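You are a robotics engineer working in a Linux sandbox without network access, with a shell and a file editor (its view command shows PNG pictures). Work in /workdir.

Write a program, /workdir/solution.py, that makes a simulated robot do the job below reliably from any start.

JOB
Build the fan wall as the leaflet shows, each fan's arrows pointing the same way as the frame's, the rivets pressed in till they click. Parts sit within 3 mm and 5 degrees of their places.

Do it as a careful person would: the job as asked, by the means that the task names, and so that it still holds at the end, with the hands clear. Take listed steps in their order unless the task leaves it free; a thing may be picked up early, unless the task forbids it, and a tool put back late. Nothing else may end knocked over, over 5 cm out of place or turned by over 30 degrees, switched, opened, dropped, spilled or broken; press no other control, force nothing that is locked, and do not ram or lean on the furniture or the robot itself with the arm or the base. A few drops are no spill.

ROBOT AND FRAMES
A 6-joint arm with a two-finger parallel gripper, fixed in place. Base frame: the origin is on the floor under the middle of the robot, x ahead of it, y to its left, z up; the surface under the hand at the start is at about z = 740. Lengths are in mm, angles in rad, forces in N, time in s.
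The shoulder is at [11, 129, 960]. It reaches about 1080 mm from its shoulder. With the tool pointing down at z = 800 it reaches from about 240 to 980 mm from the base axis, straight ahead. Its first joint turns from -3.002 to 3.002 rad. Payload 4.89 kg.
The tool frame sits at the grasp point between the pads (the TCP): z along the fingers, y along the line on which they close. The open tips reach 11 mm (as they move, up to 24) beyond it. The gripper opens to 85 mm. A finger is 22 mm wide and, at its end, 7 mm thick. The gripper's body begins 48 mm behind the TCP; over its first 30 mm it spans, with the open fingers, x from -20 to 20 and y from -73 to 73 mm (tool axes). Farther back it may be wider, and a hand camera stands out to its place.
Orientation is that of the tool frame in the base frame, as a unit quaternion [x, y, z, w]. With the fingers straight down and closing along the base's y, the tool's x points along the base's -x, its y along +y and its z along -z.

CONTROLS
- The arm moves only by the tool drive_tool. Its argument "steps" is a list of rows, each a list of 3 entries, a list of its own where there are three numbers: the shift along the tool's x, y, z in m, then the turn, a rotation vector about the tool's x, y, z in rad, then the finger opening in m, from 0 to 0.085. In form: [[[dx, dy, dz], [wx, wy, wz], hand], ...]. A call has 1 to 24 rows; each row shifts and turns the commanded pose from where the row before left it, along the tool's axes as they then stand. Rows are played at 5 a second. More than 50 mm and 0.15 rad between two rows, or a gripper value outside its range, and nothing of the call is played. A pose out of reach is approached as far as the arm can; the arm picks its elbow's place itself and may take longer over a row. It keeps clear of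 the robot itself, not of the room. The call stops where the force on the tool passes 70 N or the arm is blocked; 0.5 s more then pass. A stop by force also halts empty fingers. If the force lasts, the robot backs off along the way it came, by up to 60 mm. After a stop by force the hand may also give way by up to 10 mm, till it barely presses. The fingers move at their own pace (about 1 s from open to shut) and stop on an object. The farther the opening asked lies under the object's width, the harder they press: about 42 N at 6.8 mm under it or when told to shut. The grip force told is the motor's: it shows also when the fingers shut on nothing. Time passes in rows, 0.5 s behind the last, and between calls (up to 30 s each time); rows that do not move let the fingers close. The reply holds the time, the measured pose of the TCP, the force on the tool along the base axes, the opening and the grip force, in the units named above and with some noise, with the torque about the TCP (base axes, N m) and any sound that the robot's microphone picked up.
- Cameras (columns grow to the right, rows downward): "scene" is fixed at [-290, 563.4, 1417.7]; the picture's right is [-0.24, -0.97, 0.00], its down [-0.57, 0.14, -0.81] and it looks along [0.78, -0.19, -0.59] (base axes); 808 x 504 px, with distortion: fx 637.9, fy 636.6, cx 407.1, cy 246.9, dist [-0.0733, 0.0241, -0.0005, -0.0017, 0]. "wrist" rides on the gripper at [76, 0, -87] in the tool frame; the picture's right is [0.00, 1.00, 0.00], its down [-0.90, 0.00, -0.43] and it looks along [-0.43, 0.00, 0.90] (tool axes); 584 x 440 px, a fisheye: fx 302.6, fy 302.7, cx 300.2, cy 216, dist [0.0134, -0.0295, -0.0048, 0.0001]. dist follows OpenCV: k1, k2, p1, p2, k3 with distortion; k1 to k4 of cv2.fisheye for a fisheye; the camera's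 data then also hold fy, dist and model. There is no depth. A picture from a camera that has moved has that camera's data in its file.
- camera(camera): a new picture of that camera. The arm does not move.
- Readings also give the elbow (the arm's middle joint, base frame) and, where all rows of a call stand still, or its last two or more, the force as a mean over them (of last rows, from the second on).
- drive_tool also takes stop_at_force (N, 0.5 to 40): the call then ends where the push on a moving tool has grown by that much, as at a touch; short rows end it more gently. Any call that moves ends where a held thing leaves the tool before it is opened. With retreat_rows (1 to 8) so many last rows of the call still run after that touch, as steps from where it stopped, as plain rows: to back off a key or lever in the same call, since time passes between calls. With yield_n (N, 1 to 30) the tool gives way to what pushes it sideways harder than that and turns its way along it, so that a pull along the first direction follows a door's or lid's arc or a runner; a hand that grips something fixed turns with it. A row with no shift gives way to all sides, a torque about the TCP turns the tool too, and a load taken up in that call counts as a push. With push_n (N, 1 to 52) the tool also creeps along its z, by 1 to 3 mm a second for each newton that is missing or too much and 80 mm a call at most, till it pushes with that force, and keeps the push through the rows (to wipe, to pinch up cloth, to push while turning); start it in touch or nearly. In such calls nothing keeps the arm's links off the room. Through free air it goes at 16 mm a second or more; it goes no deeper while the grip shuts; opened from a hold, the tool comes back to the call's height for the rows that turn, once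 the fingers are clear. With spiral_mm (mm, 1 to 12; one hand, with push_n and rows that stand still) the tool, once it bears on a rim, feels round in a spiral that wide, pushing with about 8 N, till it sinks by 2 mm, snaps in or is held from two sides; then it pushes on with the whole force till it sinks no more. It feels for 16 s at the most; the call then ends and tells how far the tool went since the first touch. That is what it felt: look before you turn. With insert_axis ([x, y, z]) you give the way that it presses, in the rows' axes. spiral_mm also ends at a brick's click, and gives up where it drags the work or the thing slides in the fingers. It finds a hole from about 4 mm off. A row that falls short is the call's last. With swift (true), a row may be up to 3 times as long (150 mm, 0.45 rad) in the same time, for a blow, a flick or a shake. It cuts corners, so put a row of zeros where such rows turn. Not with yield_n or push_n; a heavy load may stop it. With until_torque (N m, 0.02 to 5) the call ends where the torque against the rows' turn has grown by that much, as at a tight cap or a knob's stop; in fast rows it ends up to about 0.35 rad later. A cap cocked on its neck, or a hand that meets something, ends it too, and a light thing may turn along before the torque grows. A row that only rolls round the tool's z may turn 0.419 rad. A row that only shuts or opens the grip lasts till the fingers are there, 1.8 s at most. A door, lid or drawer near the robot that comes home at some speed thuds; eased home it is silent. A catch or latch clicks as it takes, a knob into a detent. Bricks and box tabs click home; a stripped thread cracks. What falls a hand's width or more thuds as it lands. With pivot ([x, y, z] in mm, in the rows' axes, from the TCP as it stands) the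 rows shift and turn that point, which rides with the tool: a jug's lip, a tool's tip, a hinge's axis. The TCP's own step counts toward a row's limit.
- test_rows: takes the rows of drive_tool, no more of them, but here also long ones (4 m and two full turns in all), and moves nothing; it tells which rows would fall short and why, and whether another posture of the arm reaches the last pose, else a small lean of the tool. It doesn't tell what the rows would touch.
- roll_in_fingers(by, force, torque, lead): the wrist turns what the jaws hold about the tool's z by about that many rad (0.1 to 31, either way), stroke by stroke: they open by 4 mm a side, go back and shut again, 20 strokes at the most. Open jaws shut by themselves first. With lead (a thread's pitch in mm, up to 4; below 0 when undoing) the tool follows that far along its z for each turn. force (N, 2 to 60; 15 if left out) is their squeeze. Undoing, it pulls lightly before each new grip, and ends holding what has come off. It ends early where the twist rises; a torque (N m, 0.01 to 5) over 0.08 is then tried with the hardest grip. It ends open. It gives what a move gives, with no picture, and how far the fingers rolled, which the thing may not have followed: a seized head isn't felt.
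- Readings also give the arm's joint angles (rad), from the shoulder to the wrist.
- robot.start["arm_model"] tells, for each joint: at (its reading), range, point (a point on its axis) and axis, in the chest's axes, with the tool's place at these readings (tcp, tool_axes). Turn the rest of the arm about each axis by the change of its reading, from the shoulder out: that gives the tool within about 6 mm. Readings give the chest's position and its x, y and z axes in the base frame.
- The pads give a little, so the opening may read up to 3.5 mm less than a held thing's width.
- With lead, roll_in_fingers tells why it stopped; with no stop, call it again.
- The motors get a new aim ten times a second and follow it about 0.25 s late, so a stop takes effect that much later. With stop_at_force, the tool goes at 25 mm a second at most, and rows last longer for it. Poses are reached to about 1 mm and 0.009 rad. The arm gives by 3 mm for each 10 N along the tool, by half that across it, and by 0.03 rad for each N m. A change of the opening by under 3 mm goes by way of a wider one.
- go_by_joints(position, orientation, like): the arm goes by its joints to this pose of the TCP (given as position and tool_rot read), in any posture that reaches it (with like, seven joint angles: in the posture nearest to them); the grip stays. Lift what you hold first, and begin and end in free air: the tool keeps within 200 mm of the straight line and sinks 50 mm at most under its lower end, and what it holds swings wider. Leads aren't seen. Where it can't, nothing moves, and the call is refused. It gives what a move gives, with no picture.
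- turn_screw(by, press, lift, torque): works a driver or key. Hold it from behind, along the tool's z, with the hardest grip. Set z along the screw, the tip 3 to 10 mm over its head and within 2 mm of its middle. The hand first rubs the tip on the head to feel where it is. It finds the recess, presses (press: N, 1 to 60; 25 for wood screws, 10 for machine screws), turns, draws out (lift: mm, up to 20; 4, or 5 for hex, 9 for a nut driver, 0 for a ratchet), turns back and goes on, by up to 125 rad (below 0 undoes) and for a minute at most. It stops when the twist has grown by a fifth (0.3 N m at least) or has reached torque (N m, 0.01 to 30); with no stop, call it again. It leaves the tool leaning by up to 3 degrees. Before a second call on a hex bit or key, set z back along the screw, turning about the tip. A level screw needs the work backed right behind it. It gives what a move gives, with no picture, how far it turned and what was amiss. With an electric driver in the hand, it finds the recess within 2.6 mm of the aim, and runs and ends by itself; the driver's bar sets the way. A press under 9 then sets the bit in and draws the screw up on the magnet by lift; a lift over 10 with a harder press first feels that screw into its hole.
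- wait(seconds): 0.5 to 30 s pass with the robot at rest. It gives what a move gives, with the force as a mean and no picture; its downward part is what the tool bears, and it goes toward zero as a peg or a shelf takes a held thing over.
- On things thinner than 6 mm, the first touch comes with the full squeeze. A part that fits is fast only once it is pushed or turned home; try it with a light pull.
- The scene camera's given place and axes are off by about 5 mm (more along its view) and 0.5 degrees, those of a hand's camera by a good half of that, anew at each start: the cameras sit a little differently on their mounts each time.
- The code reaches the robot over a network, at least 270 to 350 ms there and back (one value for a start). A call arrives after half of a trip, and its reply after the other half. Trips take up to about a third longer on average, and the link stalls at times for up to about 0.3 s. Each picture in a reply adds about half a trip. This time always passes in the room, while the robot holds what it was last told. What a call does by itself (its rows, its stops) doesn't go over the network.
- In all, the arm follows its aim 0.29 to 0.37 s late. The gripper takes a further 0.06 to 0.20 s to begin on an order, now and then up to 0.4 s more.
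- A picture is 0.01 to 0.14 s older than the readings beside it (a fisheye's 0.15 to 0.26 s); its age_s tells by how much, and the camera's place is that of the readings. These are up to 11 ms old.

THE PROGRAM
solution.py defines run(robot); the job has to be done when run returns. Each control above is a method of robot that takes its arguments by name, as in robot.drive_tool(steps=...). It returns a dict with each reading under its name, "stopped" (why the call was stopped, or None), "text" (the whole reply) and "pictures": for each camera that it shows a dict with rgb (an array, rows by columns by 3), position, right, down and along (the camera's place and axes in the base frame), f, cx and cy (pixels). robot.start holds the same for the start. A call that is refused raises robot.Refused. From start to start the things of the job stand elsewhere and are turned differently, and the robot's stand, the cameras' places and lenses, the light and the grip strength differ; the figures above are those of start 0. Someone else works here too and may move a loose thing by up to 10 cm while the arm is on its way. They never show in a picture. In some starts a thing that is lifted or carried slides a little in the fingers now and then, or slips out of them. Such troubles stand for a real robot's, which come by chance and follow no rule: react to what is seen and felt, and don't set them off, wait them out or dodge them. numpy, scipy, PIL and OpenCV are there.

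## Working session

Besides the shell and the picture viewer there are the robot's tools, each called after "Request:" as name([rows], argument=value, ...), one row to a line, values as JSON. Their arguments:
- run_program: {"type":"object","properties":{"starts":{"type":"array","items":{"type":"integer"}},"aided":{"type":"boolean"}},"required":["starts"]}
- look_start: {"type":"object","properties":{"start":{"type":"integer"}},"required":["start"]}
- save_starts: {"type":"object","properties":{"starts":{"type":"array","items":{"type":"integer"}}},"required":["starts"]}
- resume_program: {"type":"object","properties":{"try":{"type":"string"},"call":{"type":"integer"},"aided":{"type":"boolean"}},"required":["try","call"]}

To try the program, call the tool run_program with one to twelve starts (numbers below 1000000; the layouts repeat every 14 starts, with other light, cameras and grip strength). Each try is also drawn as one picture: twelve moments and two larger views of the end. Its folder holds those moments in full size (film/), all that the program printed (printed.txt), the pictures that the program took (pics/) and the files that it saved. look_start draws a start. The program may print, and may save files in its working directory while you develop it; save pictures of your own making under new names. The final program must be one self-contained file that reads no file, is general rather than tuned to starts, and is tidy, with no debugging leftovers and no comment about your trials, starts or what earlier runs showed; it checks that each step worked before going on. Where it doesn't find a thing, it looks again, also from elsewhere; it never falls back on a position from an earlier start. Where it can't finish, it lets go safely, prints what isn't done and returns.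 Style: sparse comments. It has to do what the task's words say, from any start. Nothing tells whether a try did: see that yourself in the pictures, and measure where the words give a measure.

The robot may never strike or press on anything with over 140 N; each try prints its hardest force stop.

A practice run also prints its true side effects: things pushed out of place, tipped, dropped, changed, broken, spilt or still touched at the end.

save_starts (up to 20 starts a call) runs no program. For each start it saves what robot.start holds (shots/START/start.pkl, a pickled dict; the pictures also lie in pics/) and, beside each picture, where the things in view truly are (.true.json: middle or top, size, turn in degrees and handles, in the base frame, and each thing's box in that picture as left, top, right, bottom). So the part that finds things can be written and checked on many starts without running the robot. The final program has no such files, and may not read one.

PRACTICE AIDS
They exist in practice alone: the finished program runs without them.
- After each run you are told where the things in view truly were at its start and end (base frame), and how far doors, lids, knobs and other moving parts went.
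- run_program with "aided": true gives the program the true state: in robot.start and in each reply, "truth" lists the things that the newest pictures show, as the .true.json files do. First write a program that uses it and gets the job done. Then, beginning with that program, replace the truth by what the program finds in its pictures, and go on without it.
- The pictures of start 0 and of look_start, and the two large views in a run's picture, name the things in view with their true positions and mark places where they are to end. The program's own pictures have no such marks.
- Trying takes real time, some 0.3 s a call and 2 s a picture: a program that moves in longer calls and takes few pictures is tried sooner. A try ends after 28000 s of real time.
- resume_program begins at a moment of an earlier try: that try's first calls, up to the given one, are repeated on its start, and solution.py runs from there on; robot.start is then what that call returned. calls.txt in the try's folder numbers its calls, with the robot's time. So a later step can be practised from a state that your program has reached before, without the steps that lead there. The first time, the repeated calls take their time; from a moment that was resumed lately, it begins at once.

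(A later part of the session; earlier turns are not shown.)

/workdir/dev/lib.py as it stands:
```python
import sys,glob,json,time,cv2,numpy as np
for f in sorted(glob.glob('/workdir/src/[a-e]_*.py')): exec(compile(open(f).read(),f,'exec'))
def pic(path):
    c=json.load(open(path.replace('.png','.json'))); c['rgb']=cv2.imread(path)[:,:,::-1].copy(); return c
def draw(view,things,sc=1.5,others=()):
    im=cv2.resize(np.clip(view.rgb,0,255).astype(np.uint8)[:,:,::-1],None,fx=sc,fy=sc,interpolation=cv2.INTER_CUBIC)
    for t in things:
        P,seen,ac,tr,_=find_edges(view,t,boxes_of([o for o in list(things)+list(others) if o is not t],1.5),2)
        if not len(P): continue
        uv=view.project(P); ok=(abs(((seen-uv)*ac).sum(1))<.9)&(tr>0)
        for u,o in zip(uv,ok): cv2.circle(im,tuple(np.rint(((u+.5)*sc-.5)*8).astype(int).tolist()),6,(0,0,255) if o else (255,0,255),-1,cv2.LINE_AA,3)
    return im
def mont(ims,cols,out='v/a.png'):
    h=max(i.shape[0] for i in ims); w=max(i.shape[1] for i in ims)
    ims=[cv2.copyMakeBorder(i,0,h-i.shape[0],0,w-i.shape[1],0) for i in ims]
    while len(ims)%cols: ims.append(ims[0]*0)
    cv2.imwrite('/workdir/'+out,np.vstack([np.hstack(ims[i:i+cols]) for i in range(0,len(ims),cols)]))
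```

```bash
cd /workdir; (python dev/fake.py 0,1,2,3,4,5,6 tumble > /tmp/o1 2>&1 & python dev/fake.py 7,8,9,10,11,12,13 tumble > /tmp/o2 2>&1; wait); cat /tmp/o1 /tmp/o2 | cut -c1-260 | grep -v '^$'| uniq
```

```text
   fan 9 3   guard 10 0   top rail 11 1   rivet 12 00 14 left == guard 3 no plan; loose ['guard [660. 306. 742.]', 'rivet [540. 250. 746.]', 'rivet [567. 183. 748.]', 'rivet [726. 408. 748.]', 'rivet [902. 371. 748.]'] rows 785 3s stops 1 short [] []
   fan 8 4   guard 10 0   top rail 11 0   rivet 12 01 15 left == fan 3 no plan; loose ['fan [527. 701. 759.]', 'guard [391. 328. 742.]', 'guard [732. 523. 786.]', 'guard [770. 547. 786.]', 'rivet [750. 431. 746.]', 'rivet [574. 641. 748.]', 'rivet [627. 445. 7
   fan 9 1   guard 10 1   top rail 11 1   rivet 12 02 15 left == guard 3 no plan; loose ['guard [499. 141. 742.]', 'rivet [618. 113. 746.]', 'rivet [842. 316. 748.]', 'rivet [562. 319. 748.]', 'rivet [800. 151. 748.]'] rows 738 3s stops 0 short [] []
   fan 9 0   guard 10 2   top rail 11 0   rivet 12 03 15 left ['fan 3', 'guard 1', 'guard 2', 'guard 3', 'the top rail', 'rivet 1', 'rivet 2', 'rivet 3', 'rivet 4'] rows 929 3s stops 14 short [] []
   fan 9 5   guard 10 1   top rail 11 1   rivet 12 04 15 left == guard 3 no plan; loose ['guard [845. 171. 742.]', 'rivet [816.  93. 746.]', 'rivet [774.  17. 748.]', 'rivet [657. 286. 748.]', 'rivet [628. 118. 748.]'] rows 848 2s stops 1 short [] []
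   fan 9 4   guard 10 0   top rail 11 0   rivet 12 05 14 left [] rows 1577 7s stops 3 short [] []
   fan 8 4   guard 10 1   top rail 11 1   rivet 12 06 15 left == the top rail no plan; loose ['rivet [603. 129. 746.]', 'rivet [907. 292. 748.]', 'rivet [876. 254. 748.]', 'rivet [567. 181. 748.]'] rows 905 2s stops 1 short [] []
   fan 9 3   guard 10 0   top rail 11 0   rivet 12 07 15 left == guard 3 no plan; loose ['guard [701. 523. 742.]', 'rivet [514. 225. 746.]', 'rivet [565. 363. 748.]', 'rivet [789. 267. 748.]', 'rivet [623. 428. 748.]'] rows 757 4s stops 1 short [] []
   fan 9 1   guard 10 2   top rail 11 1   rivet 12 0guard 3 no clear way
guard 3 no clear way
8 15 left ['guard 3', 'the top rail', 'rivet 1', 'rivet 2', 'rivet 3', 'rivet 4'] rows 703 13s stops 0 short [] ['!! no clear way', '!! no clear way', '!! no clear way']
   fan 8 6   guard 10 2   top rail 11 1   rivet 12 09 14 left == the top rail no plan; loose ['rivet [693. 436. 746.]', 'rivet [656.  84. 748.]', 'rivet [892. 475. 748.]', 'rivet [647. 279. 748.]'] rows 958 4s stops 2 short [] []
   fan 9 5   guard 10 3   top rail 11 1   rivet 12 010 15 left == guard 3 no plan; loose ['guard [482. 193. 742.]', 'rivet [633. 142. 746.]', 'rivet [805. 413. 748.]', 'rivet [796. 144. 748.]', 'rivet [906.  64. 748.]'] rows 820 3s stops 1 short [] []
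   fan 8 1   guard 10 1   top rail 11 1   rivet 12 011 12 left [] rows 1796 8s stops 5 short [] []
   fan 9 1   guard 10 2   top rail 11 0   rivet 12 0fan 3 no clear way
fan 3 no clear way
12 15 left ['fan 3', 'guard 1', 'guard 2', 'guard 3', 'the top rail', 'rivet 1', 'rivet 2', 'rivet 3', 'rivet 4'] rows 346 10s stops 0 short [] ['!! no clear way', '!! no clear way', '!! no clear way']
   fan 9 5   guard 10 0   top rail 11 0   rivet 12 0the top rail no clear way
the top rail no clear way
13 15 left ['the top rail', 'rivet 1', 'rivet 2', 'rivet 3', 'rivet 4'] rows 849 13s stops 15 short [] ['!! no clear way', '!! no clear way', '!! no clear way']
```

Request:
run_program(starts=[2,0], aided=true)

```text
start 2: the program ran to its end; ended at 774 s after 465 calls; force stops 0; side effects: none; picture: runs/012_start2/film.png
truly, at the start (base frame, mm): fan frame middle [579.0, 482.0, 787.0], turned -43.0 degrees; bay fan middle [233.0, 778.0, 780.0], turned 106.0 degrees; finger guard middle [701.0, 235.0, 794.0], turned -53.0 degrees; bay fan middle [358.0, 623.0, 780.0], turned -102.0 degrees; finger guard middle [737.0, 262.0, 794.0], turned -53.0 degrees; bay fan middle [407.0, 717.0, 780.0], turned 146.0 degrees; finger guard middle [773.0, 290.0, 794.0], turned -53.0 degrees; top rail middle [407.0, 390.0, 758.0], turned -41.0 degrees; push rivet middle [628.0, 110.0, 748.0], turned -100.0 degrees; push rivet middle [851.0, 317.0, 748.0], turned -81.0 degrees; push rivet middle [571.0, 316.0, 748.0], turned -109.0 degrees; push rivet middle [791.0, 151.0, 748.0], turned 92.0 degrees
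truly, at the end (base frame, mm): fan frame middle [580.0, 482.0, 787.0], turned -43.0 degrees; bay fan middle [117.0, 795.0, 780.0], turned 75.0 degrees; finger guard middle [701.0, 235.0, 794.0], turned -53.0 degrees; bay fan middle [588.0, 492.0, 784.0], turned -43.0 degrees; finger guard middle [737.0, 262.0, 794.0], turned -53.0 degrees; bay fan middle [516.0, 558.0, 784.0], turned -43.0 degrees; finger guard middle [773.0, 290.0, 794.0], turned -53.0 degrees; top rail middle [407.0, 390.0, 758.0], turned -41.0 degrees; push rivet middle [628.0, 110.0, 748.0], turned -100.0 degrees; push rivet middle [851.0, 317.0, 748.0], turned -81.0 degrees; push rivet middle [571.0, 316.0, 748.0], turned -109.0 degrees; push rivet middle [791.0, 151.0, 748.0], turned 92.0 degrees
fan 2 stopped in row 9: the held thing left the tool; th
fan 3 no table under the part
fan 3 fan 3 is out of reach
fan 3 the fan has slipped out
Not done: fan 3, guard 1, guard 2, guard 3, the top rail, rivet 1, rivet 2, rivet 3, rivet 4

start 0: the program ran to its end; ended at 579 s after 302 calls; force stops 0; side effects: none; picture: runs/012_start0/film.png
truly, at the start (base frame, mm): fan frame middle [498.0, 481.0, 787.0], turned -42.0 degrees; bay fan middle [258.0, 613.0, 780.0], turned -109.0 degrees; finger guard middle [750.0, 186.0, 794.0], turned -21.0 degrees; bay fan middle [470.0, 725.0, 780.0], turned 57.0 degrees; finger guard middle [766.0, 228.0, 794.0], turned -21.0 degrees; bay fan middle [531.0, 622.0, 780.0], turned -30.0 degrees; finger guard middle [782.0, 270.0, 794.0], turned -21.0 degrees; top rail middle [389.0, 399.0, 758.0], turned -50.0 degrees; push rivet middle [549.0, 247.0, 748.0], turned -109.0 degrees; push rivet middle [569.0, 174.0, 748.0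], turned -168.0 degrees; push rivet middle [717.0, 411.0, 748.0], turned 71.0 degrees; push rivet middle [893.0, 369.0, 748.0], turned 105.0 degrees; rivet holder middle [661.0, 166.0, 753.0], turned -45.0 degrees; guard rack middle [766.0, 228.0, 749.0], turned -21.0 degrees
truly, at the end (base frame, mm): fan frame middle [499.0, 481.0, 787.0], turned -42.0 degrees; bay fan middle [434.0, 555.0, 784.0], turned -42.0 degrees; finger guard middle [416.0, 535.0, 792.0], turned 138.0 degrees; bay fan middle [580.0, 426.0, 784.0], turned -42.0 degrees; finger guard middle [767.0, 223.0, 794.0], turned -21.0 degrees; bay fan middle [507.0, 490.0, 784.0], turned -42.0 degrees; finger guard middle [489.0, 471.0, 792.0], turned -42.0 degrees; top rail middle [389.0, 399.0, 758.0], turned -50.0 degrees; push rivet middle [549.0, 247.0, 748.0], turned -109.0 degrees; push rivet middle [569.0, 174.0, 748.0], turned -168.0 degrees; push rivet middle [717.0, 411.0, 748.0], turned 71.0 degrees; push rivet middle [893.0, 369.0, 748.0], turned 105.0 degrees
fan 1 stopped in row 10: the held thing left the tool; t
guard 3 stopped in row 8: the held thing left the tool; th
guard 3 no guard can be taken
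guard 3 no guard can be taken
Not done: guard 3, the top rail, rivet 1, rivet 2, rivet 3, rivet 4
```

```bash
cd /workdir; wc -l src/*; cat src/a_geometry.py src/b_shapes.py
```

```text
  118 src/a_geometry.py
  275 src/b_shapes.py
  242 src/c_vision.py
  133 src/d_arm.py
  558 src/e_job.py
   30 src/f_dbg.py
 1356 total
"""Builds the fan wall: three fans, three guards, the top rail and four rivets, in that order.

Lengths are in mm, angles in rad; a pose is a 4 x 4 matrix in the base frame.
"""
from collections import namedtuple
from copy import copy

import cv2
import numpy as np
from numpy import cos, pi, radians as deg, sin
from numpy.linalg import inv, norm
from scipy.spatial.transform import Rotation

X, Y, Z = np.eye(3)
TABLE = 740.0


# ---------------------------------------------------------------- geometry

def rot(vector):
    return cv2.Rodrigues(np.asarray(vector, float))[0]


def rotvec(R):
    return Rotation.from_matrix(R).as_rotvec()


def pose(p=(0, 0, 0), R=np.eye(3)):
    T = np.eye(4)
    T[:3, :3], T[:3, 3] = R, p
    return T


def level(p, yaw):
    return pose(p, rot(Z * yaw))


def down(yaw, lean=0.0):
    """The tool pointing down with its camera on the side away from yaw; a positive lean raises the camera."""
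    return rot(Z * yaw) @ np.diag([-1.0, 1, -1]) @ rot(Y * lean)


def apply(T, points):
    return np.asarray(points, float) @ T[:3, :3].T + T[:3, 3]


def shifted(T, by):
    return pose(T[:3, 3] + by, T[:3, :3])


def turned(T, vector, about):
    R = rot(vector)
    return pose(about + R @ (T[:3, 3] - about), R @ T[:3, :3])


def apart(A, B):
    return norm(A[:3, 3] - B[:3, 3]), norm(rotvec(A[:3, :3].T @ B[:3, :3]))


def unit(v):
    return v / (norm(v, axis=-1, keepdims=True) + 1e-9)


def bearing(v):
    return np.arctan2(v[1], v[0])


def toward(yaw):
    return np.array([cos(yaw), sin(yaw), 0])


def wrap(angle):
    return (angle + pi) % (2 * pi) - pi


def ramp(v, low, high):
    return np.clip((v - low) / (high - low), 0, 1)


def box(x, y, z, T=np.eye(4)):
    """A box as its pose and half sizes; a single number for a range means that far to both sides."""
    low, high = np.array([(-r, r) if np.isscalar(r) else r for r in (x, y, z)], float).T
    return T @ pose((low + high) / 2), (high - low) / 2


def first_hit(origin, rays, boxes):
    """The multiple of each ray at which it first enters a box."""
    first = np.full(len(rays), np.inf)
    for T, half in boxes:
        start, along = (origin - T[:3, 3]) @ T[:3, :3], rays @ T[:3, :3] + 1e-9
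        a, b = (-half - start) / along, (half - start) / along
        enter, leave = np.minimum(a, b).max(1), np.maximum(a, b).min(1)
        first = np.where((enter < leave) & (leave > 0), np.minimum(first, enter), first)
    return first


def pack(boxes):
    return np.reshape([T for T, _ in boxes], (-1, 4, 4)), np.reshape([half for _, half in boxes], (-1, 3))


def clearance(balls, packed):
    """The least gap between balls (x, y, z, radius) and boxes."""
    T, half = packed
    local = (balls[None, :, :3] - T[:, None, :3, 3]) @ T[:, :3, :3]
    return (norm(np.maximum(abs(local) - half[:, None], 0), axis=2) - balls[:, 3]).min(initial=999)


def squared(hold, planned):
    """A part's pose in the tool, after the closing pads have centred it and turned it flat."""
    face = hold[:3, :3] @ planned[1, :3]
    hold = turned(hold, np.cross(face, Y), hold[:3, 3])
    return shifted(hold, Y * (planned - hold)[1, 3])


def placed(T, balls):
    return np.c_[apply(T, balls[:, :3]), balls[:, 3]]


# ---------------------------------------------------------------- the things

# Weights of red, green and blue that are greater inside an outline than outside it.
PALE, DARK, BLUE, ORANGE, HOLE = (1, 0, 0), (0, -1, 0), (-.7, 0, .7), (.7, -.7, 0), (0, 0, -1)


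def edge(a, b, face, other, colour, painted, step):
    """Rows of: point, direction, the normals of the two faces that meet there, colour, painted."""
    n = max(1, int(round(norm(b - a) / step)))
    t = np.arange(1, n + 1)[:, None] / (n + 1)
    return np.c_[a + t * (b - a), np.tile(np.r_[unit(b - a), face, other, colour, painted], (n, 1))]


def sides(corners):
    corners = np.array(corners, float)
    return zip(corners, np.roll(corners, -1, 0))


def drawn(corners, z, colour, step=3):
    """The outline of a mark on a top face; corners run anticlockwise."""
    return np.vstack([edge(np.r_[a, z], np.r_[b, z], Z, np.cross(unit(np.r_[b - a, 0]), Z), colour, 1, step)
                      for a, b in sides(corners)])


def prism(corners, low, high, colour, step=5, T=np.eye(4)):
    rows, lines = [], list(sides(corners))
    normals = [np.cross(unit(np.r_[b - a, 0]), Z) for a, b in lines]
    for i, (a, b) in enumerate(lines):
        rows += [edge(np.r_[a, high], np.r_[b, high], Z, normals[i], colour, 0, step),
                 edge(np.r_[a, low], np.r_[b, low], -Z, normals[i], colour, 0, step),
                 edge(np.r_[a, low], np.r_[a, high], normals[i - 1], normals[i], colour, 0,
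                      min(step, (high - low) / 3))]
    rows = np.vstack(rows)
    rows[:, :12] = (rows[:, :12].reshape(-1, 3) @ T[:3, :3].T).reshape(-1, 12)
    rows[:, :3] += T[:3, 3]
    return rows


def rect(x, y, at=(0, 0)):
    (x0, x1), (y0, y1) = [(-r, r) if np.isscalar(r) else r for r in (x, y)]
    return np.array([(x0, y0), (x1, y0), (x1, y1), (x0, y1)], float) + at


def circle(r, at=(0, 0), n=12):
    a = np.arange(n) * 2 * pi / n
    return r * np.c_[cos(a), sin(a)] + at


def arrow(x, tail, neck, tip, shaft, head):
    return np.array([(-shaft, tail), (shaft, tail), (shaft, neck), (head, neck), (0, tip), (-head, neck),
                     (-shaft, neck)]) + (x, 0)


def spots(xs, ys):
    return np.array([(x, y) for x in xs for y in ys], float)


def both(*values):
    return [s * v for v in values for s in (-1, 1)]


def ring(x, y, step):
    return np.vstack([np.linspace(a, b, max(2, int(norm(b - a) / step)), endpoint=False)
                      for a, b in sides(rect(x, y))])


def finger_tip(width):
    """How far the fingers reach beyond the TCP."""
    return np.sqrt(57.14 ** 2 - (width / 2 - 4.925) ** 2) - 33.0


def hand_boxes(width):
    w, tip = width / 2, finger_tip(width)
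    half = [(11.5, (w - .3, w + 13.5), (tip - 42, tip + .5)), (17, (w, w + 33), (-62, tip - 37)),
            (20, (min(w, 18) - 1, 78), (-95, tip - 52))]
    return [box(x, sorted(s * np.array(y)), z) for x, y, z in half for s in (-1, 1)] + [box(28, 42, (-95, -46))]


def hand_balls(width):
    w, tip = width / 2, finger_tip(width)
    half = [(x, w + 3.5, tip - z, 3.5) for x in (-7.5, 0, 7.5) for z in (3.5, 11, 21, 33)]
    half += [(x, w + 6.5, tip - z, 6.5) for x in both(1.5) for z in (13.5, 22, 31)]
    half += [(x, y, z, r) for x in both(7) for y, z, r in (
        (w + 9, tip - 45, 10), (w + 26, tip - 50, 11), (w / 2 + 9, -55, 14), (w / 2 + 40, -60, 15), (60, -80, 17))]
    body = [(0, 0, -z, 46) for z in (92, 130, 165)] + [(0, 0, -z, 53) for z in (205, 245, 280)]
    body += [(83, 0, -101, 33), (55, 0, -125, 16), (-45, 0, -130, 26)]
    return np.vstack([half, np.array(half) * (1, -1, 1, 1), body])


Grip = namedtuple('Grip', 'T width opening cost exact')
Slot = namedtuple('Slot', 'name shape T entry tip release')


class Shape:
    def __init__(self, name, boxes, edges, symmetry=1):
        self.name, self.boxes, self.rows, self.grips = name, boxes, edges, []
        self.twins = [level((0, 0, 0), 2 * pi * i / symmetry) for i in range(symmetry)]
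        self.balls = np.vstack([self.fill(T, half) for T, half in boxes])

    @staticmethod
    def fill(T, half):
        r = min(half.min(), 12)
        axes = [np.linspace(r - h, h - r, int(np.ceil((h - r) / max(r, 6))) + 1) for h in half]
        points = np.stack(np.meshgrid(*axes), -1).reshape(-1, 3)
        return np.c_[apply(T, points), np.full(len(points), r)]

    def edges(self, eye):
        return self.rows

    def take(self, tips, width, opening, cost, exact):
        """Adds a grip, with the hand either way round; only an exact one serves to fit the part."""
        for roll in (0, pi):
            self.grips.append(Grip(tips @ level(-finger_tip(width) * Z, roll), width, opening, cost, exact))


class Rivet(Shape):
    """Round things have outlines that depend on where they are seen from."""

    def edges(self, eye):
        front = unit(eye * (1, 1, 0))
        rows = []
        for side in both(np.cross(Z, front)):
            rows += [edge(8.5 * side - 5.5 * Z, 8.5 * side + 5.5 * Z, front, side, ORANGE, 1, 2),
                     edge(2.6 * side - 20 * Z, 2.6 * side - 7 * Z, front, side, ORANGE, 1, 2)]
        for r, z, n, face in ((8.3, 6.25, 24, Z), (8.3, -6.25, 24, -Z), (.6, -24.75, 8, -Z)):
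            rows += [edge(np.r_[a, z], np.r_[b, z], face, unit(np.r_[a + b, 0]), ORANGE, 0, 9)
                     for a, b in sides(circle(r, n=n))]
        rows = np.vstack(rows)
        return rows[(rows[:, 15] > 0) | ((rows[:, 6:9] @ eye > 0) != (rows[:, 9:12] @ eye > 0))]


BAYS, HOLES, ROW = (-98, 0, 98), (-147, -49, 49, 147), 12
POSTS = ((-170, -138.5), (-57.5, -40.5), (40.5, 57.5), (138.5, 170))
UPRIGHT = pose(R=rot(X * pi / 2))
BOARD = pose((0, -96, 1), rot(X * deg(63)))

FRAME = Shape('frame', [box(180, 55, (0, 4))] + [box(x, (-21.5, 35.5), (4, 85)) for x in POSTS], np.vstack(
    [drawn(rect(180, 55), 4, PALE, 12)] + [drawn(rect(x, (-21.5, 35.5)), 85, PALE, 5) for x in POSTS]
    + [drawn(rect(3.65, 3.65, (x, ROW)), 85, DARK) for x in HOLES]
    + [drawn(arrow(x, -51, -38.2, -25.3, 3.6, 11.1), 4, DARK, 4) for x in BAYS]))
FAN = Shape('fan', [box(40, 19, 40)], np.vstack(
    [prism(rect(40, 19), -40, 40, DARK, 7)] + [drawn(arrow(x, -14, 0, 15.5, 4.3, 12), 40, PALE) for x in both(20.3)]))
GUARD = Shape('guard', [box(40, 2.5, 40), box(13, 2.5, (40, 57))], prism(
    [(-40, -40), (40, -40), (40, 40), (13, 40), (13, 57), (-13, 57), (-13, 40), (-40, 40)], -2.5, 2.5, PALE,
    7, UPRIGHT), 2)
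RAIL = Shape('top rail', [box(170, 15, (0, 10)), box(27, 7, (26, 36)), box(26, 5, (10, 26))], np.vstack(
    [prism(rect(170, 15), 0, 10, BLUE, 8), prism(rect(27, 7), 26, 36, HOLE)]
    + [drawn(circle(3.1, (x, 0), 8), 10, HOLE) for x in both(49, 147, 161.5)]), 2)
RIVET = Rivet('rivet', [box(6, 6, 6.25), box(1.8, 1.8, (-24.75, -6))], None, 24)
RACK = Shape('rack', [box(46, 63, (0, 6)), box(42, 53, (6, 19))], prism(rect(46, 63), 0, 6, DARK), 2)
HOLDER = Shape('holder', [box(88, 20, (0, 26))], prism(rect(88, 20), 0, 26, DARK), 2)
LEAFLET = Shape('leaflet', [box(210, 96.5, (0, 3)), box(210, (0, 297), 2, BOARD), box(150, (-20, 90), (0, 130))],
                np.vstack([drawn(rect(210, 96.5), 2, PALE, 12), prism(rect(210, (0, 297)), -1, 1, PALE, 12, BOARD)]))


class Rest:
    """Ways for a shape to rest on the table that look alike from above, by their marks (look, height, spots)."""

    def __init__(self, shape, ways, period, marks, cell=3.0, turn=deg(5), least=0.62):
        self.shape, self.ways, self.period, self.marks = shape, ways, period, marks
        self.T, self.cell, self.turn, self.least = ways[0], cell, turn, least

    def take(self, tips, yaw, leans, width, opening, cost=0.0, exact=True):
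        """Adds grips with the fingertips at this point, closing across yaw; leans (degrees) point toward yaw."""
        for lean in deg(leans):
            point = np.r_[tips[:2], max(tips[2], 1.8 + 11 * abs(sin(lean)))]
            self.shape.take(inv(self.T) @ pose(point, down(yaw + pi, lean)), width, opening, cost, exact)


def tumbled(height, *turns, spins=2):
    return [level(height * Z, 2 * pi * i / spins) @ pose(R=rot(turn)) for turn in turns for i in range(spins)]


FAN_ARROWS = np.vstack([spots(both(20.3), (-10, -5, 1, 6)), spots(both(14.5, 26), [3])])
FRAME_STANDS = Rest(FRAME, tumbled(0, 0 * Z), 2 * pi, [
    ('pale', 85, spots(both(49, 146, 163), (-14, -2, 28))),
    ('clear', 4, ring(189, 64, 45)),
    ('pale', 4, spots(both(25, 70, 125, 174), both(49))),
    ('ever pale', 4, spots(both(25, 70, 125), both(30)))], 4, deg(2), 0.55)
FAN_STANDS = Rest(FAN, tumbled(40, 0 * Z), pi, [
    ('dark', 80, np.vstack([spots((-36, 0, 36), (-14, 0, 14)), spots(both(11, 30), (-12, -6, 14))])),
    ('pale', 80, FAN_ARROWS),
    ('clear', 80, ring(46, 25, 20))], 2.5, least=0.55)
GUARD_STANDS = Rest(GUARD, [pose(46 * Z)], pi, [
    ('pale', 86, spots(both(18, 27, 37), [0])),
    ('pale', 103, spots((-10, 0, 10), [0])),
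    ('ever dim', 86, np.vstack([spots(both(20, 35), both(7)), spots(both(44), (0, 0))])),
    ('ever dim', 103, spots((-8, 8), both(7)))], 1.5, deg(3))
RAIL_LIES = Rest(RAIL, [pose()], pi, [
    ('blue', 10, spots(both(65, 100, 130, 165), both(9))),
    ('clear', 10, np.vstack([spots(both(60, 110, 160), both(22)), spots(both(177), (-8, 0, 8))])),
    ('dark', 36, spots((-20, 0, 20), [0]))], 3, deg(2))
RIVET_LIES = Rest(RIVET, [pose(8.5 * Z, rot(-Y * pi / 2))], 2 * pi, [
    ('ever orange', 8.5, spots((-3, 3), (-5, 0, 5))),
    ('ever orange', 8.5, spots((11, 15, 19), [0])),
    ('ever grey', 8.5, np.vstack([spots((14, 20), both(7)), spots([-13], (-5, 0, 5)), spots([0], both(14))])),
    ('clear', 8.5, circle(24, (9, 0), 10))], 1.5, deg(8), 0.55)
RACK_STANDS = Rest(RACK, [pose()], pi, [
    ('ever dark', 6, spots((-40, -15, 15, 40), both(22, 58))),
    ('ever dark', 6, spots(both(42), both(15, 30))),
    ('clear', 6, ring(53, 70, 25))], 3, deg(3))
HOLDER_STANDS = Rest(HOLDER, [pose()], pi, [
    ('dark', 26, spots(both(10, 45, 82), both(14))),
    ('clear', 26, ring(95, 27, 22))], 3, deg(3))
LEAFLET_STANDS = Rest(LEAFLET, tumbled(0, 0 * Z), 2 * pi, [
    ('pale', 10, spots(np.linspace(-200, 200, 11), [-91])),
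    ('clear', 0, spots(np.linspace(-200, 200, 11), [-108])),
    ('pale', 80, spots(both(203, 203), [-55])),
    ('ever pale', 2, spots(both(202), (-70, -20, 30, 85))),
    ('clear', 2, spots(both(222), (-90, -60, -20, 30)))], 5, deg(2), 0.55)
FAN_FLAT = Rest(FAN, tumbled(19, X * pi / 2, -X * pi / 2, spins=4), pi / 2, [
    ('dark', 38, np.vstack([ring(37, 37, 18), circle(26, n=8)])),
    ('clear', 38, ring(47, 47, 20))], 2.5, least=0.55)
FAN_ON_SIDE = Rest(FAN, tumbled(40, Y * pi / 2, -Y * pi / 2, Y * pi), pi, [
    ('dark', 80, spots((-36, -20, 0, 20, 36), (-14, 0, 14))),
    ('clear', 80, ring(46, 25, 20))], 2.5, least=0.55)
GUARD_FLAT = Rest(GUARD, tumbled(2.5, -X * pi / 2, spins=4), pi / 2, [
    ('ever pale', 5, ring(37.5, 37.5, 12)),
    ('clear', 5, np.vstack([spots(both(46), both(22, 36)), spots(both(22, 36), both(46))]))], 2, deg(4), 0.55)
RAIL_ON_SIDE = Rest(RAIL, [level((0, 0, 15), a) @ pose(5 * Y, rot(X * pi / 2)) for a in (0, pi)], pi, [
    ('blue', 30, spots(both(10, 65, 100, 130, 165), [0])),
    ('clear', 30, np.vstack([spots(both(60, 110, 160), both(12)), spots(both(177), [0])]))], 3, deg(1.5))
RIVET_ON_HEAD = Rest(RIVET, [pose(6.25 * Z, rot(X * pi))], 0.1, [
    ('ever orange', 12.5, circle(6, n=8)),
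    ('ever orange', 26, spots([0], [0])),
    ('clear', 6, circle(15, n=10))], 1.5, 0.1)

FAN_STANDS.take((0, 0, 58), 0, (0, *both(12, 24, 36, 45)), 38, 58)
for close, width, opening in ((Y, 38, 58), (X, 80, 85), (Z, 80, 85)):
    for angle in deg(np.arange(0, 360, 15)):
        ahead = rot(close * angle) @ np.roll(close, 1)
        inside = max(-3, ((np.array([40, 19, 40]) - 22) / np.maximum(abs(ahead), 1e-6)).min())
        FAN.take(pose(-inside * ahead, np.c_[np.cross(close, ahead), close, ahead]), width, opening, width / 25, False)
for lean in (0, 10, 20, 30):
    GUARD_STANDS.take((0, 0, 88.5 + 11 * sin(deg(lean))), 0, sorted({lean, -lean}), 5, 24, lean / 10)
for lean in (35, 45, 52):
    GUARD_FLAT.take((0, 49 - 11 * cos(deg(lean)), 0), -pi / 2, [lean], 26, 42, 10)
RAIL_LIES.take((0, 0, 15), 0, (0, *both(12, 24)), 14, 38)
RAIL_LIES.take((0, 0, 26), pi / 2, both(35, 45, 55), 54, 74, 3, False)
for lean in (30, 35, 40, 45):
    RIVET_LIES.take((12.2 - 11 * cos(deg(lean)), 0, 0), 0, [lean], 17, 32, abs(lean - 35) / 5)
for yaw in deg(np.arange(0, 360, 15)):
    RIVET_LIES.take((9 * sin(yaw) ** 2, 0, 0), yaw, (0, 20, 35, 45, 52), 17 + 14 * sin(yaw) ** 2,
                    32 + 16 * sin(yaw) ** 2, 2 + 3 * abs(sin(2 * yaw)), False)
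for yaw in deg(np.arange(0, 360, 30)):
    RIVET_ON_HEAD.take(4 * toward(yaw), yaw, (35, 45), 17, 32, 6, False)

HOME = {FAN: FAN_STANDS, GUARD: GUARD_STANDS, RAIL: RAIL_LIES, RIVET: RIVET_LIES}
RESTS = [FRAME_STANDS, LEAFLET_STANDS, RAIL_LIES, FAN_STANDS, RACK_STANDS, GUARD_STANDS, HOLDER_STANDS, RIVET_LIES,
         FAN_FLAT, FAN_ON_SIDE, GUARD_FLAT, RAIL_ON_SIDE, RIVET_ON_HEAD]
STOCK = {RAIL: 1, FAN: 3, RACK: 1, GUARD: 3, HOLDER: 1, RIVET: 4}
CROSS = [(0, 0), (1.5, 0), (-1.5, 0), (0, 1.5), (0, -1.5), (3, 0), (-3, 0)]
OFFSETS = {FAN: CROSS, GUARD: CROSS, RAIL: CROSS,
           RIVET: [(0, y) for y in (0, *both(1.3, 2.6))] + [(x, 0) for x in both(1.3)]}
ENTRY_FORCE = {FAN: 7, GUARD: 5, RAIL: 7, RIVET: 4}
SLOTS = ([Slot(f'fan {i + 1}', FAN, pose((x, ROW, 44)), 81, -40 * Z, 16) for i, x in enumerate(BAYS)]
         + [Slot(f'guard {i + 1}', GUARD, pose((x, -14.5, 44)), 81, -40 * Z, 13) for i, x in enumerate(BAYS)]
         + [Slot('the top rail', RAIL, pose((0, ROW, 85)), 9, 0 * Z, 14)]
         + [Slot(f'rivet {i + 1}', RIVET, pose((x, ROW, 108.7)), 11, -24.75 * Z, 9) for i, x in enumerate(HOLES)])


class Thing:
    def __init__(self, rest, T):
        self.rest, self.shape, self.T = rest, rest.shape, T
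        self.slot, self.share, self.support = None, 0.0, 0

    def boxes(self, grow=0.0):
        own = self.shape.boxes + ([box(8.5, 8.5, 6.25)] if self.shape is RIVET and grow >= 0 else [])
        return [(self.T @ T, half + grow) for T, half in own]


def boxes_of(things, grow=0.0):
    return [b for thing in things for b in thing.boxes(grow)]
```

```bash
cd /workdir; cat src/d_arm.py src/f_dbg.py
```

```text
# ---------------------------------------------------------------- moving

class Upset(Exception):
    """A step went wrong in a way that calls for a new look."""


class Stuck(Upset):
    """A step can't be done the way things lie."""


class Arm:
    def __init__(self, robot):
        self.robot, self.bias, self.snapped = robot, np.zeros(3), False
        self.base = np.add(robot.start['chest position'], robot.start['arm_model']['point'][0])
        self.read(robot.start)
        self.aim, self.opening, self.trouble = self.T, 85.0, None

    def read(self, reply):
        self.T = pose(reply['position'] + self.bias, Rotation.from_quat(reply['tool_rot']).as_matrix())
        self.width, self.stopped = reply['width'], reply['stopped']
        self.force, self.torque = np.array(reply['ft_force']), np.array(reply['torque'])
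        self.snapped |= any(line.startswith('heard') and ('snap' in line or 'click' in line)
                            for line in reply['text'].splitlines())
        note(reply)  #dbg

    def posture(self, T):
        """The first and last joint angles, how far the arm is stretched, and balls round its links."""
        z = T[:3, 2]
        wrist = T[:3, 3] - 242.1 * z - self.base
        first = bearing(wrist) - np.arcsin(134 / max(norm(wrist[:2]), 135))
        out, side = toward(first), toward(first + pi / 2)
        link = unit(np.cross(z, side))
        joint = wrist - 100 * link
        stretch = np.hypot(joint @ out, joint[2])
        last = np.arctan2(np.cross(-link, T[:3, 0]) @ z, -link @ T[:3, 0])
        if stretch > 813 or abs(last) > 2.98 or joint @ out < 220:
            return None
        rise = np.arctan2(joint[2], joint @ out) + np.arccos((425 ** 2 + stretch ** 2 - 392 ** 2) / (850 * stretch))
        elbow = 425 * (cos(rise) * out + sin(rise) * Z)
        points = np.vstack([np.linspace(elbow, joint - 127 * side, 7), np.linspace(wrist, joint - 45 * link, 3),
                            np.linspace(joint, joint - 160 * side, 4), elbow + 70 * side, elbow + 140 * side])
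        return first, last, stretch, np.c_[points + self.base, np.full(len(points), 54)]

    def within_reach(self, T, radius=np.inf):
        inward = unit((self.base - T[:3, 3]) * (1, 1, 0))
        T = shifted(T, inward * max(0, norm((T[:3, 3] - self.base)[:2]) - radius))
        for step in range(0, 400, 4):
            posture = self.posture(shifted(T, step * inward))
            if posture and posture[2] < 810:
                return shifted(T, step * inward)
        return T

    def split(self, T):
        """An orientation as its lean from the vertical and its yaw, wound as the last joint has it."""
        axis = np.cross(-Z, T[:3, 2])
        lean = unit(axis) * np.arctan2(norm(axis), -T[2, 2])
        yaw, out = bearing(rot(-lean) @ -T[:3, 0]), bearing(T[:3, 3] - self.base)
        posture = self.posture(T)
        near = posture[0] - posture[1] if posture else out - 0.2
        return np.r_[lean, near + wrap(yaw - near)]

    def line(self, A, B, step=42.0):
        a, b = self.split(A), self.split(B)
        if apart(A, B)[1] < 0.1 and abs(b[3] - a[3]) > pi and not (self.posture(A) and self.posture(B)):
            b[3] = a[3] + wrap(b[3] - a[3])
        turn = norm((b - a)[:3]) + abs(b[3] - a[3])
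        n = max(1, int(np.ceil(max(apart(A, B)[0] / step, turn * 310 / step))))
        mix = np.linspace(np.r_[A[:3, 3], a], np.r_[B[:3, 3], b], n + 1)[1:]
        return [pose(m[:3], rot(m[3:6]) @ down(m[6])) for m in mix]

    def play(self, path, **options):
        """Drives through the poses; tells whether the last was reached."""
        for i in range(0, len(path), 24):
            rows, last, before = [], self.aim, self.T
            for T in path[i:i + 24]:
                step = inv(last) @ T
                shift, turn = np.round(step[:3, 3] / 1000, 4), np.round(rotvec(step[:3, :3]), 4)
                rows.append([shift.tolist(), turn.tolist(), self.opening / 1000])
                last = last @ pose(1000 * shift, rot(turn))
            self.read(self.robot.drive_tool(steps=rows, **options))
            if len(rows) > 1 or norm(rows[0][0]) > 0: log('   ', len(rows), options or '', 'at', self.T[:3, 3], 'err', self.T[:3, 3] - last[:3, 3], 1000 * rotvec(self.T[:3, :3] @ last[:3, :3].T), 'F', self.force, 'M', 100 * self.torque, 'w', self.width)  #dbg
            if self.stopped and 'stop_at_force' in options and 'as much as was asked' in self.stopped:
                way = unit(last[:3, 3] - self.aim[:3, 3])
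                self.aim = shifted(self.aim, way * ((self.T - before)[:3, 3] @ way))
                return False
            if self.stopped or apart(self.T, last)[0] > 25:
                self.aim, passed = self.T, np.argmin([sum(apart(T, self.T) * np.array([1, 300])) for T in path])
                self.trouble = path[max(0, passed - 3)][:3, 3]
                raise Upset(self.stopped or 'the arm fell short')
            self.aim = last
            if len(rows) > 8 and not options:
                error = self.T[:3, 3] - last[:3, 3], rotvec(self.T[:3, :3] @ last[:3, :3].T)
                self.aim = shifted(turned(last, 0.2 * error[1], last[:3, 3]), 0.2 * error[0])
        return True

    def go(self, *poses, step=42.0):
        path = []
        for T in poses:
            last = path[-1] if path else self.aim
            if max(apart(last, T)) > 1e-3:
                path += self.line(last, T, step) + [T]
        self.play(path)

    def feel(self, by, force):
        """A straight move that ends at a touch; tells whether it went all the way."""
        n = int(np.ceil(norm(by) / 4))
        return self.play([shifted(self.aim, by * (i + 1) / n) for i in range(n)], stop_at_force=force)

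    def sink(self, height, force):
        """Lowers the tool to this height, past touches that give way; tells whether it got there."""
        for _ in range(6):
            before = self.T[2, 3]
            if before < height + 0.5 or self.feel(Z * (height - before), force):
                return True
            if before - self.T[2, 3] < 0.8:
                break
        return False

    def settle(self, T, point=(0, 0, 0), within=0.55):
        """Goes to the pose and takes out the arm's own error, at a point that rides with the tool."""
        self.go(shifted(T, self.aim[:3, 3] - self.T[:3, 3]) if apart(self.T, T)[0] < 25 else T)
        for gain in (0.8, 0.6, 0.5, 0.4, 0.4):
            miss = apply(T, point) - apply(self.T, point)
            if norm(miss * (1, 1, 0.6)) < within:
                break
            self.play([shifted(self.aim, gain * miss)])

    def fingers(self, opening):
        self.opening = float(opening)
        self.play([self.aim])
        self.play([self.aim])




DBG = dict(truth=[], call=0, file=None)  #dbg
def log(*a):  #dbg
    DBG['file'] = DBG['file'] or open('log.txt', 'w')  #dbg
    print(*[np.round(x, 1).tolist() if isinstance(x, np.ndarray) else x for x in a], file=DBG['file'], flush=True)  #dbg
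def note(reply):  #dbg
    extra = [l for l in reply['text'].split('\n') if l.split(':')[0] not in ('time_s', 'mean force', 'position', 'tool_rot', 'ft_force', 'torque', 'width', 'grip_force', 'joint angles', 'elbow', 'chest position', 'chest axes', "joints allow a turn about the tool's z of") and 'as was asked' not in l]  #dbg
    DBG['time'] = reply['time_s']  #dbg
    if extra and reply['time_s'] > 0: log('   >>', str(extra)[:400])  #dbg
def seen(bench, view):  #dbg
    import pickle  #dbg
    log('  look', bench.pictures, 't', DBG['time'], 'w', bench.arm.width); DBG['bias'] = bench.arm.bias  #dbg
    with open('looks.pkl', 'ab') as f: pickle.dump(dict(n=bench.pictures, fix=bench.mount.fix, w=bench.arm.width, held=bench.held and bench.things.index(bench.held), truth=DBG['truth'], things=[(RESTS.index(t.rest), t.T, t.slot and t.slot.name) for t in bench.things]), f)  #dbg
def tell(t):  #dbg
    names = {'frame': 'fan frame', 'fan': 'bay fan', 'guard': 'finger guard', 'top rail': 'top rail', 'rivet': 'push rivet', 'rack': 'guard rack', 'holder': 'rivet holder', 'leaflet': 'leaflet'}  #dbg
    p = apply(t.T, (0, 0, {'rivet': -9.25, 'guard': 8.5, 'top rail': 18, 'frame': 47, 'rack': 9.5, 'holder': 13}.get(t.shape.name, 0)))  #dbg
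    s = '%s(%d) q%.2f %s' % (t.shape.name, RESTS.index(t.rest), t.share, np.round(p, 1).tolist())  #dbg
    c = [u for u in DBG['truth'] if u['name'] == names[t.shape.name]]  #dbg
    if c:  #dbg
        u = min(c, key=lambda u: norm(p - u['centre']))  #dbg
        s += ' truth%s tilt %s' % (np.round(u['centre'] - p + DBG['bias'], 1).tolist(), u['tilt'])  #dbg
    return s  #dbg
_run = run  #dbg
def run(robot):  #dbg
    class Tap:  #dbg
        def __getattr__(self, name): return getattr(robot, name)  #dbg
        def camera(self, **k):  #dbg
            r = robot.camera(**k); DBG['truth'] = r.get('truth', []); return r  #dbg
    _run(Tap())  #dbg
```

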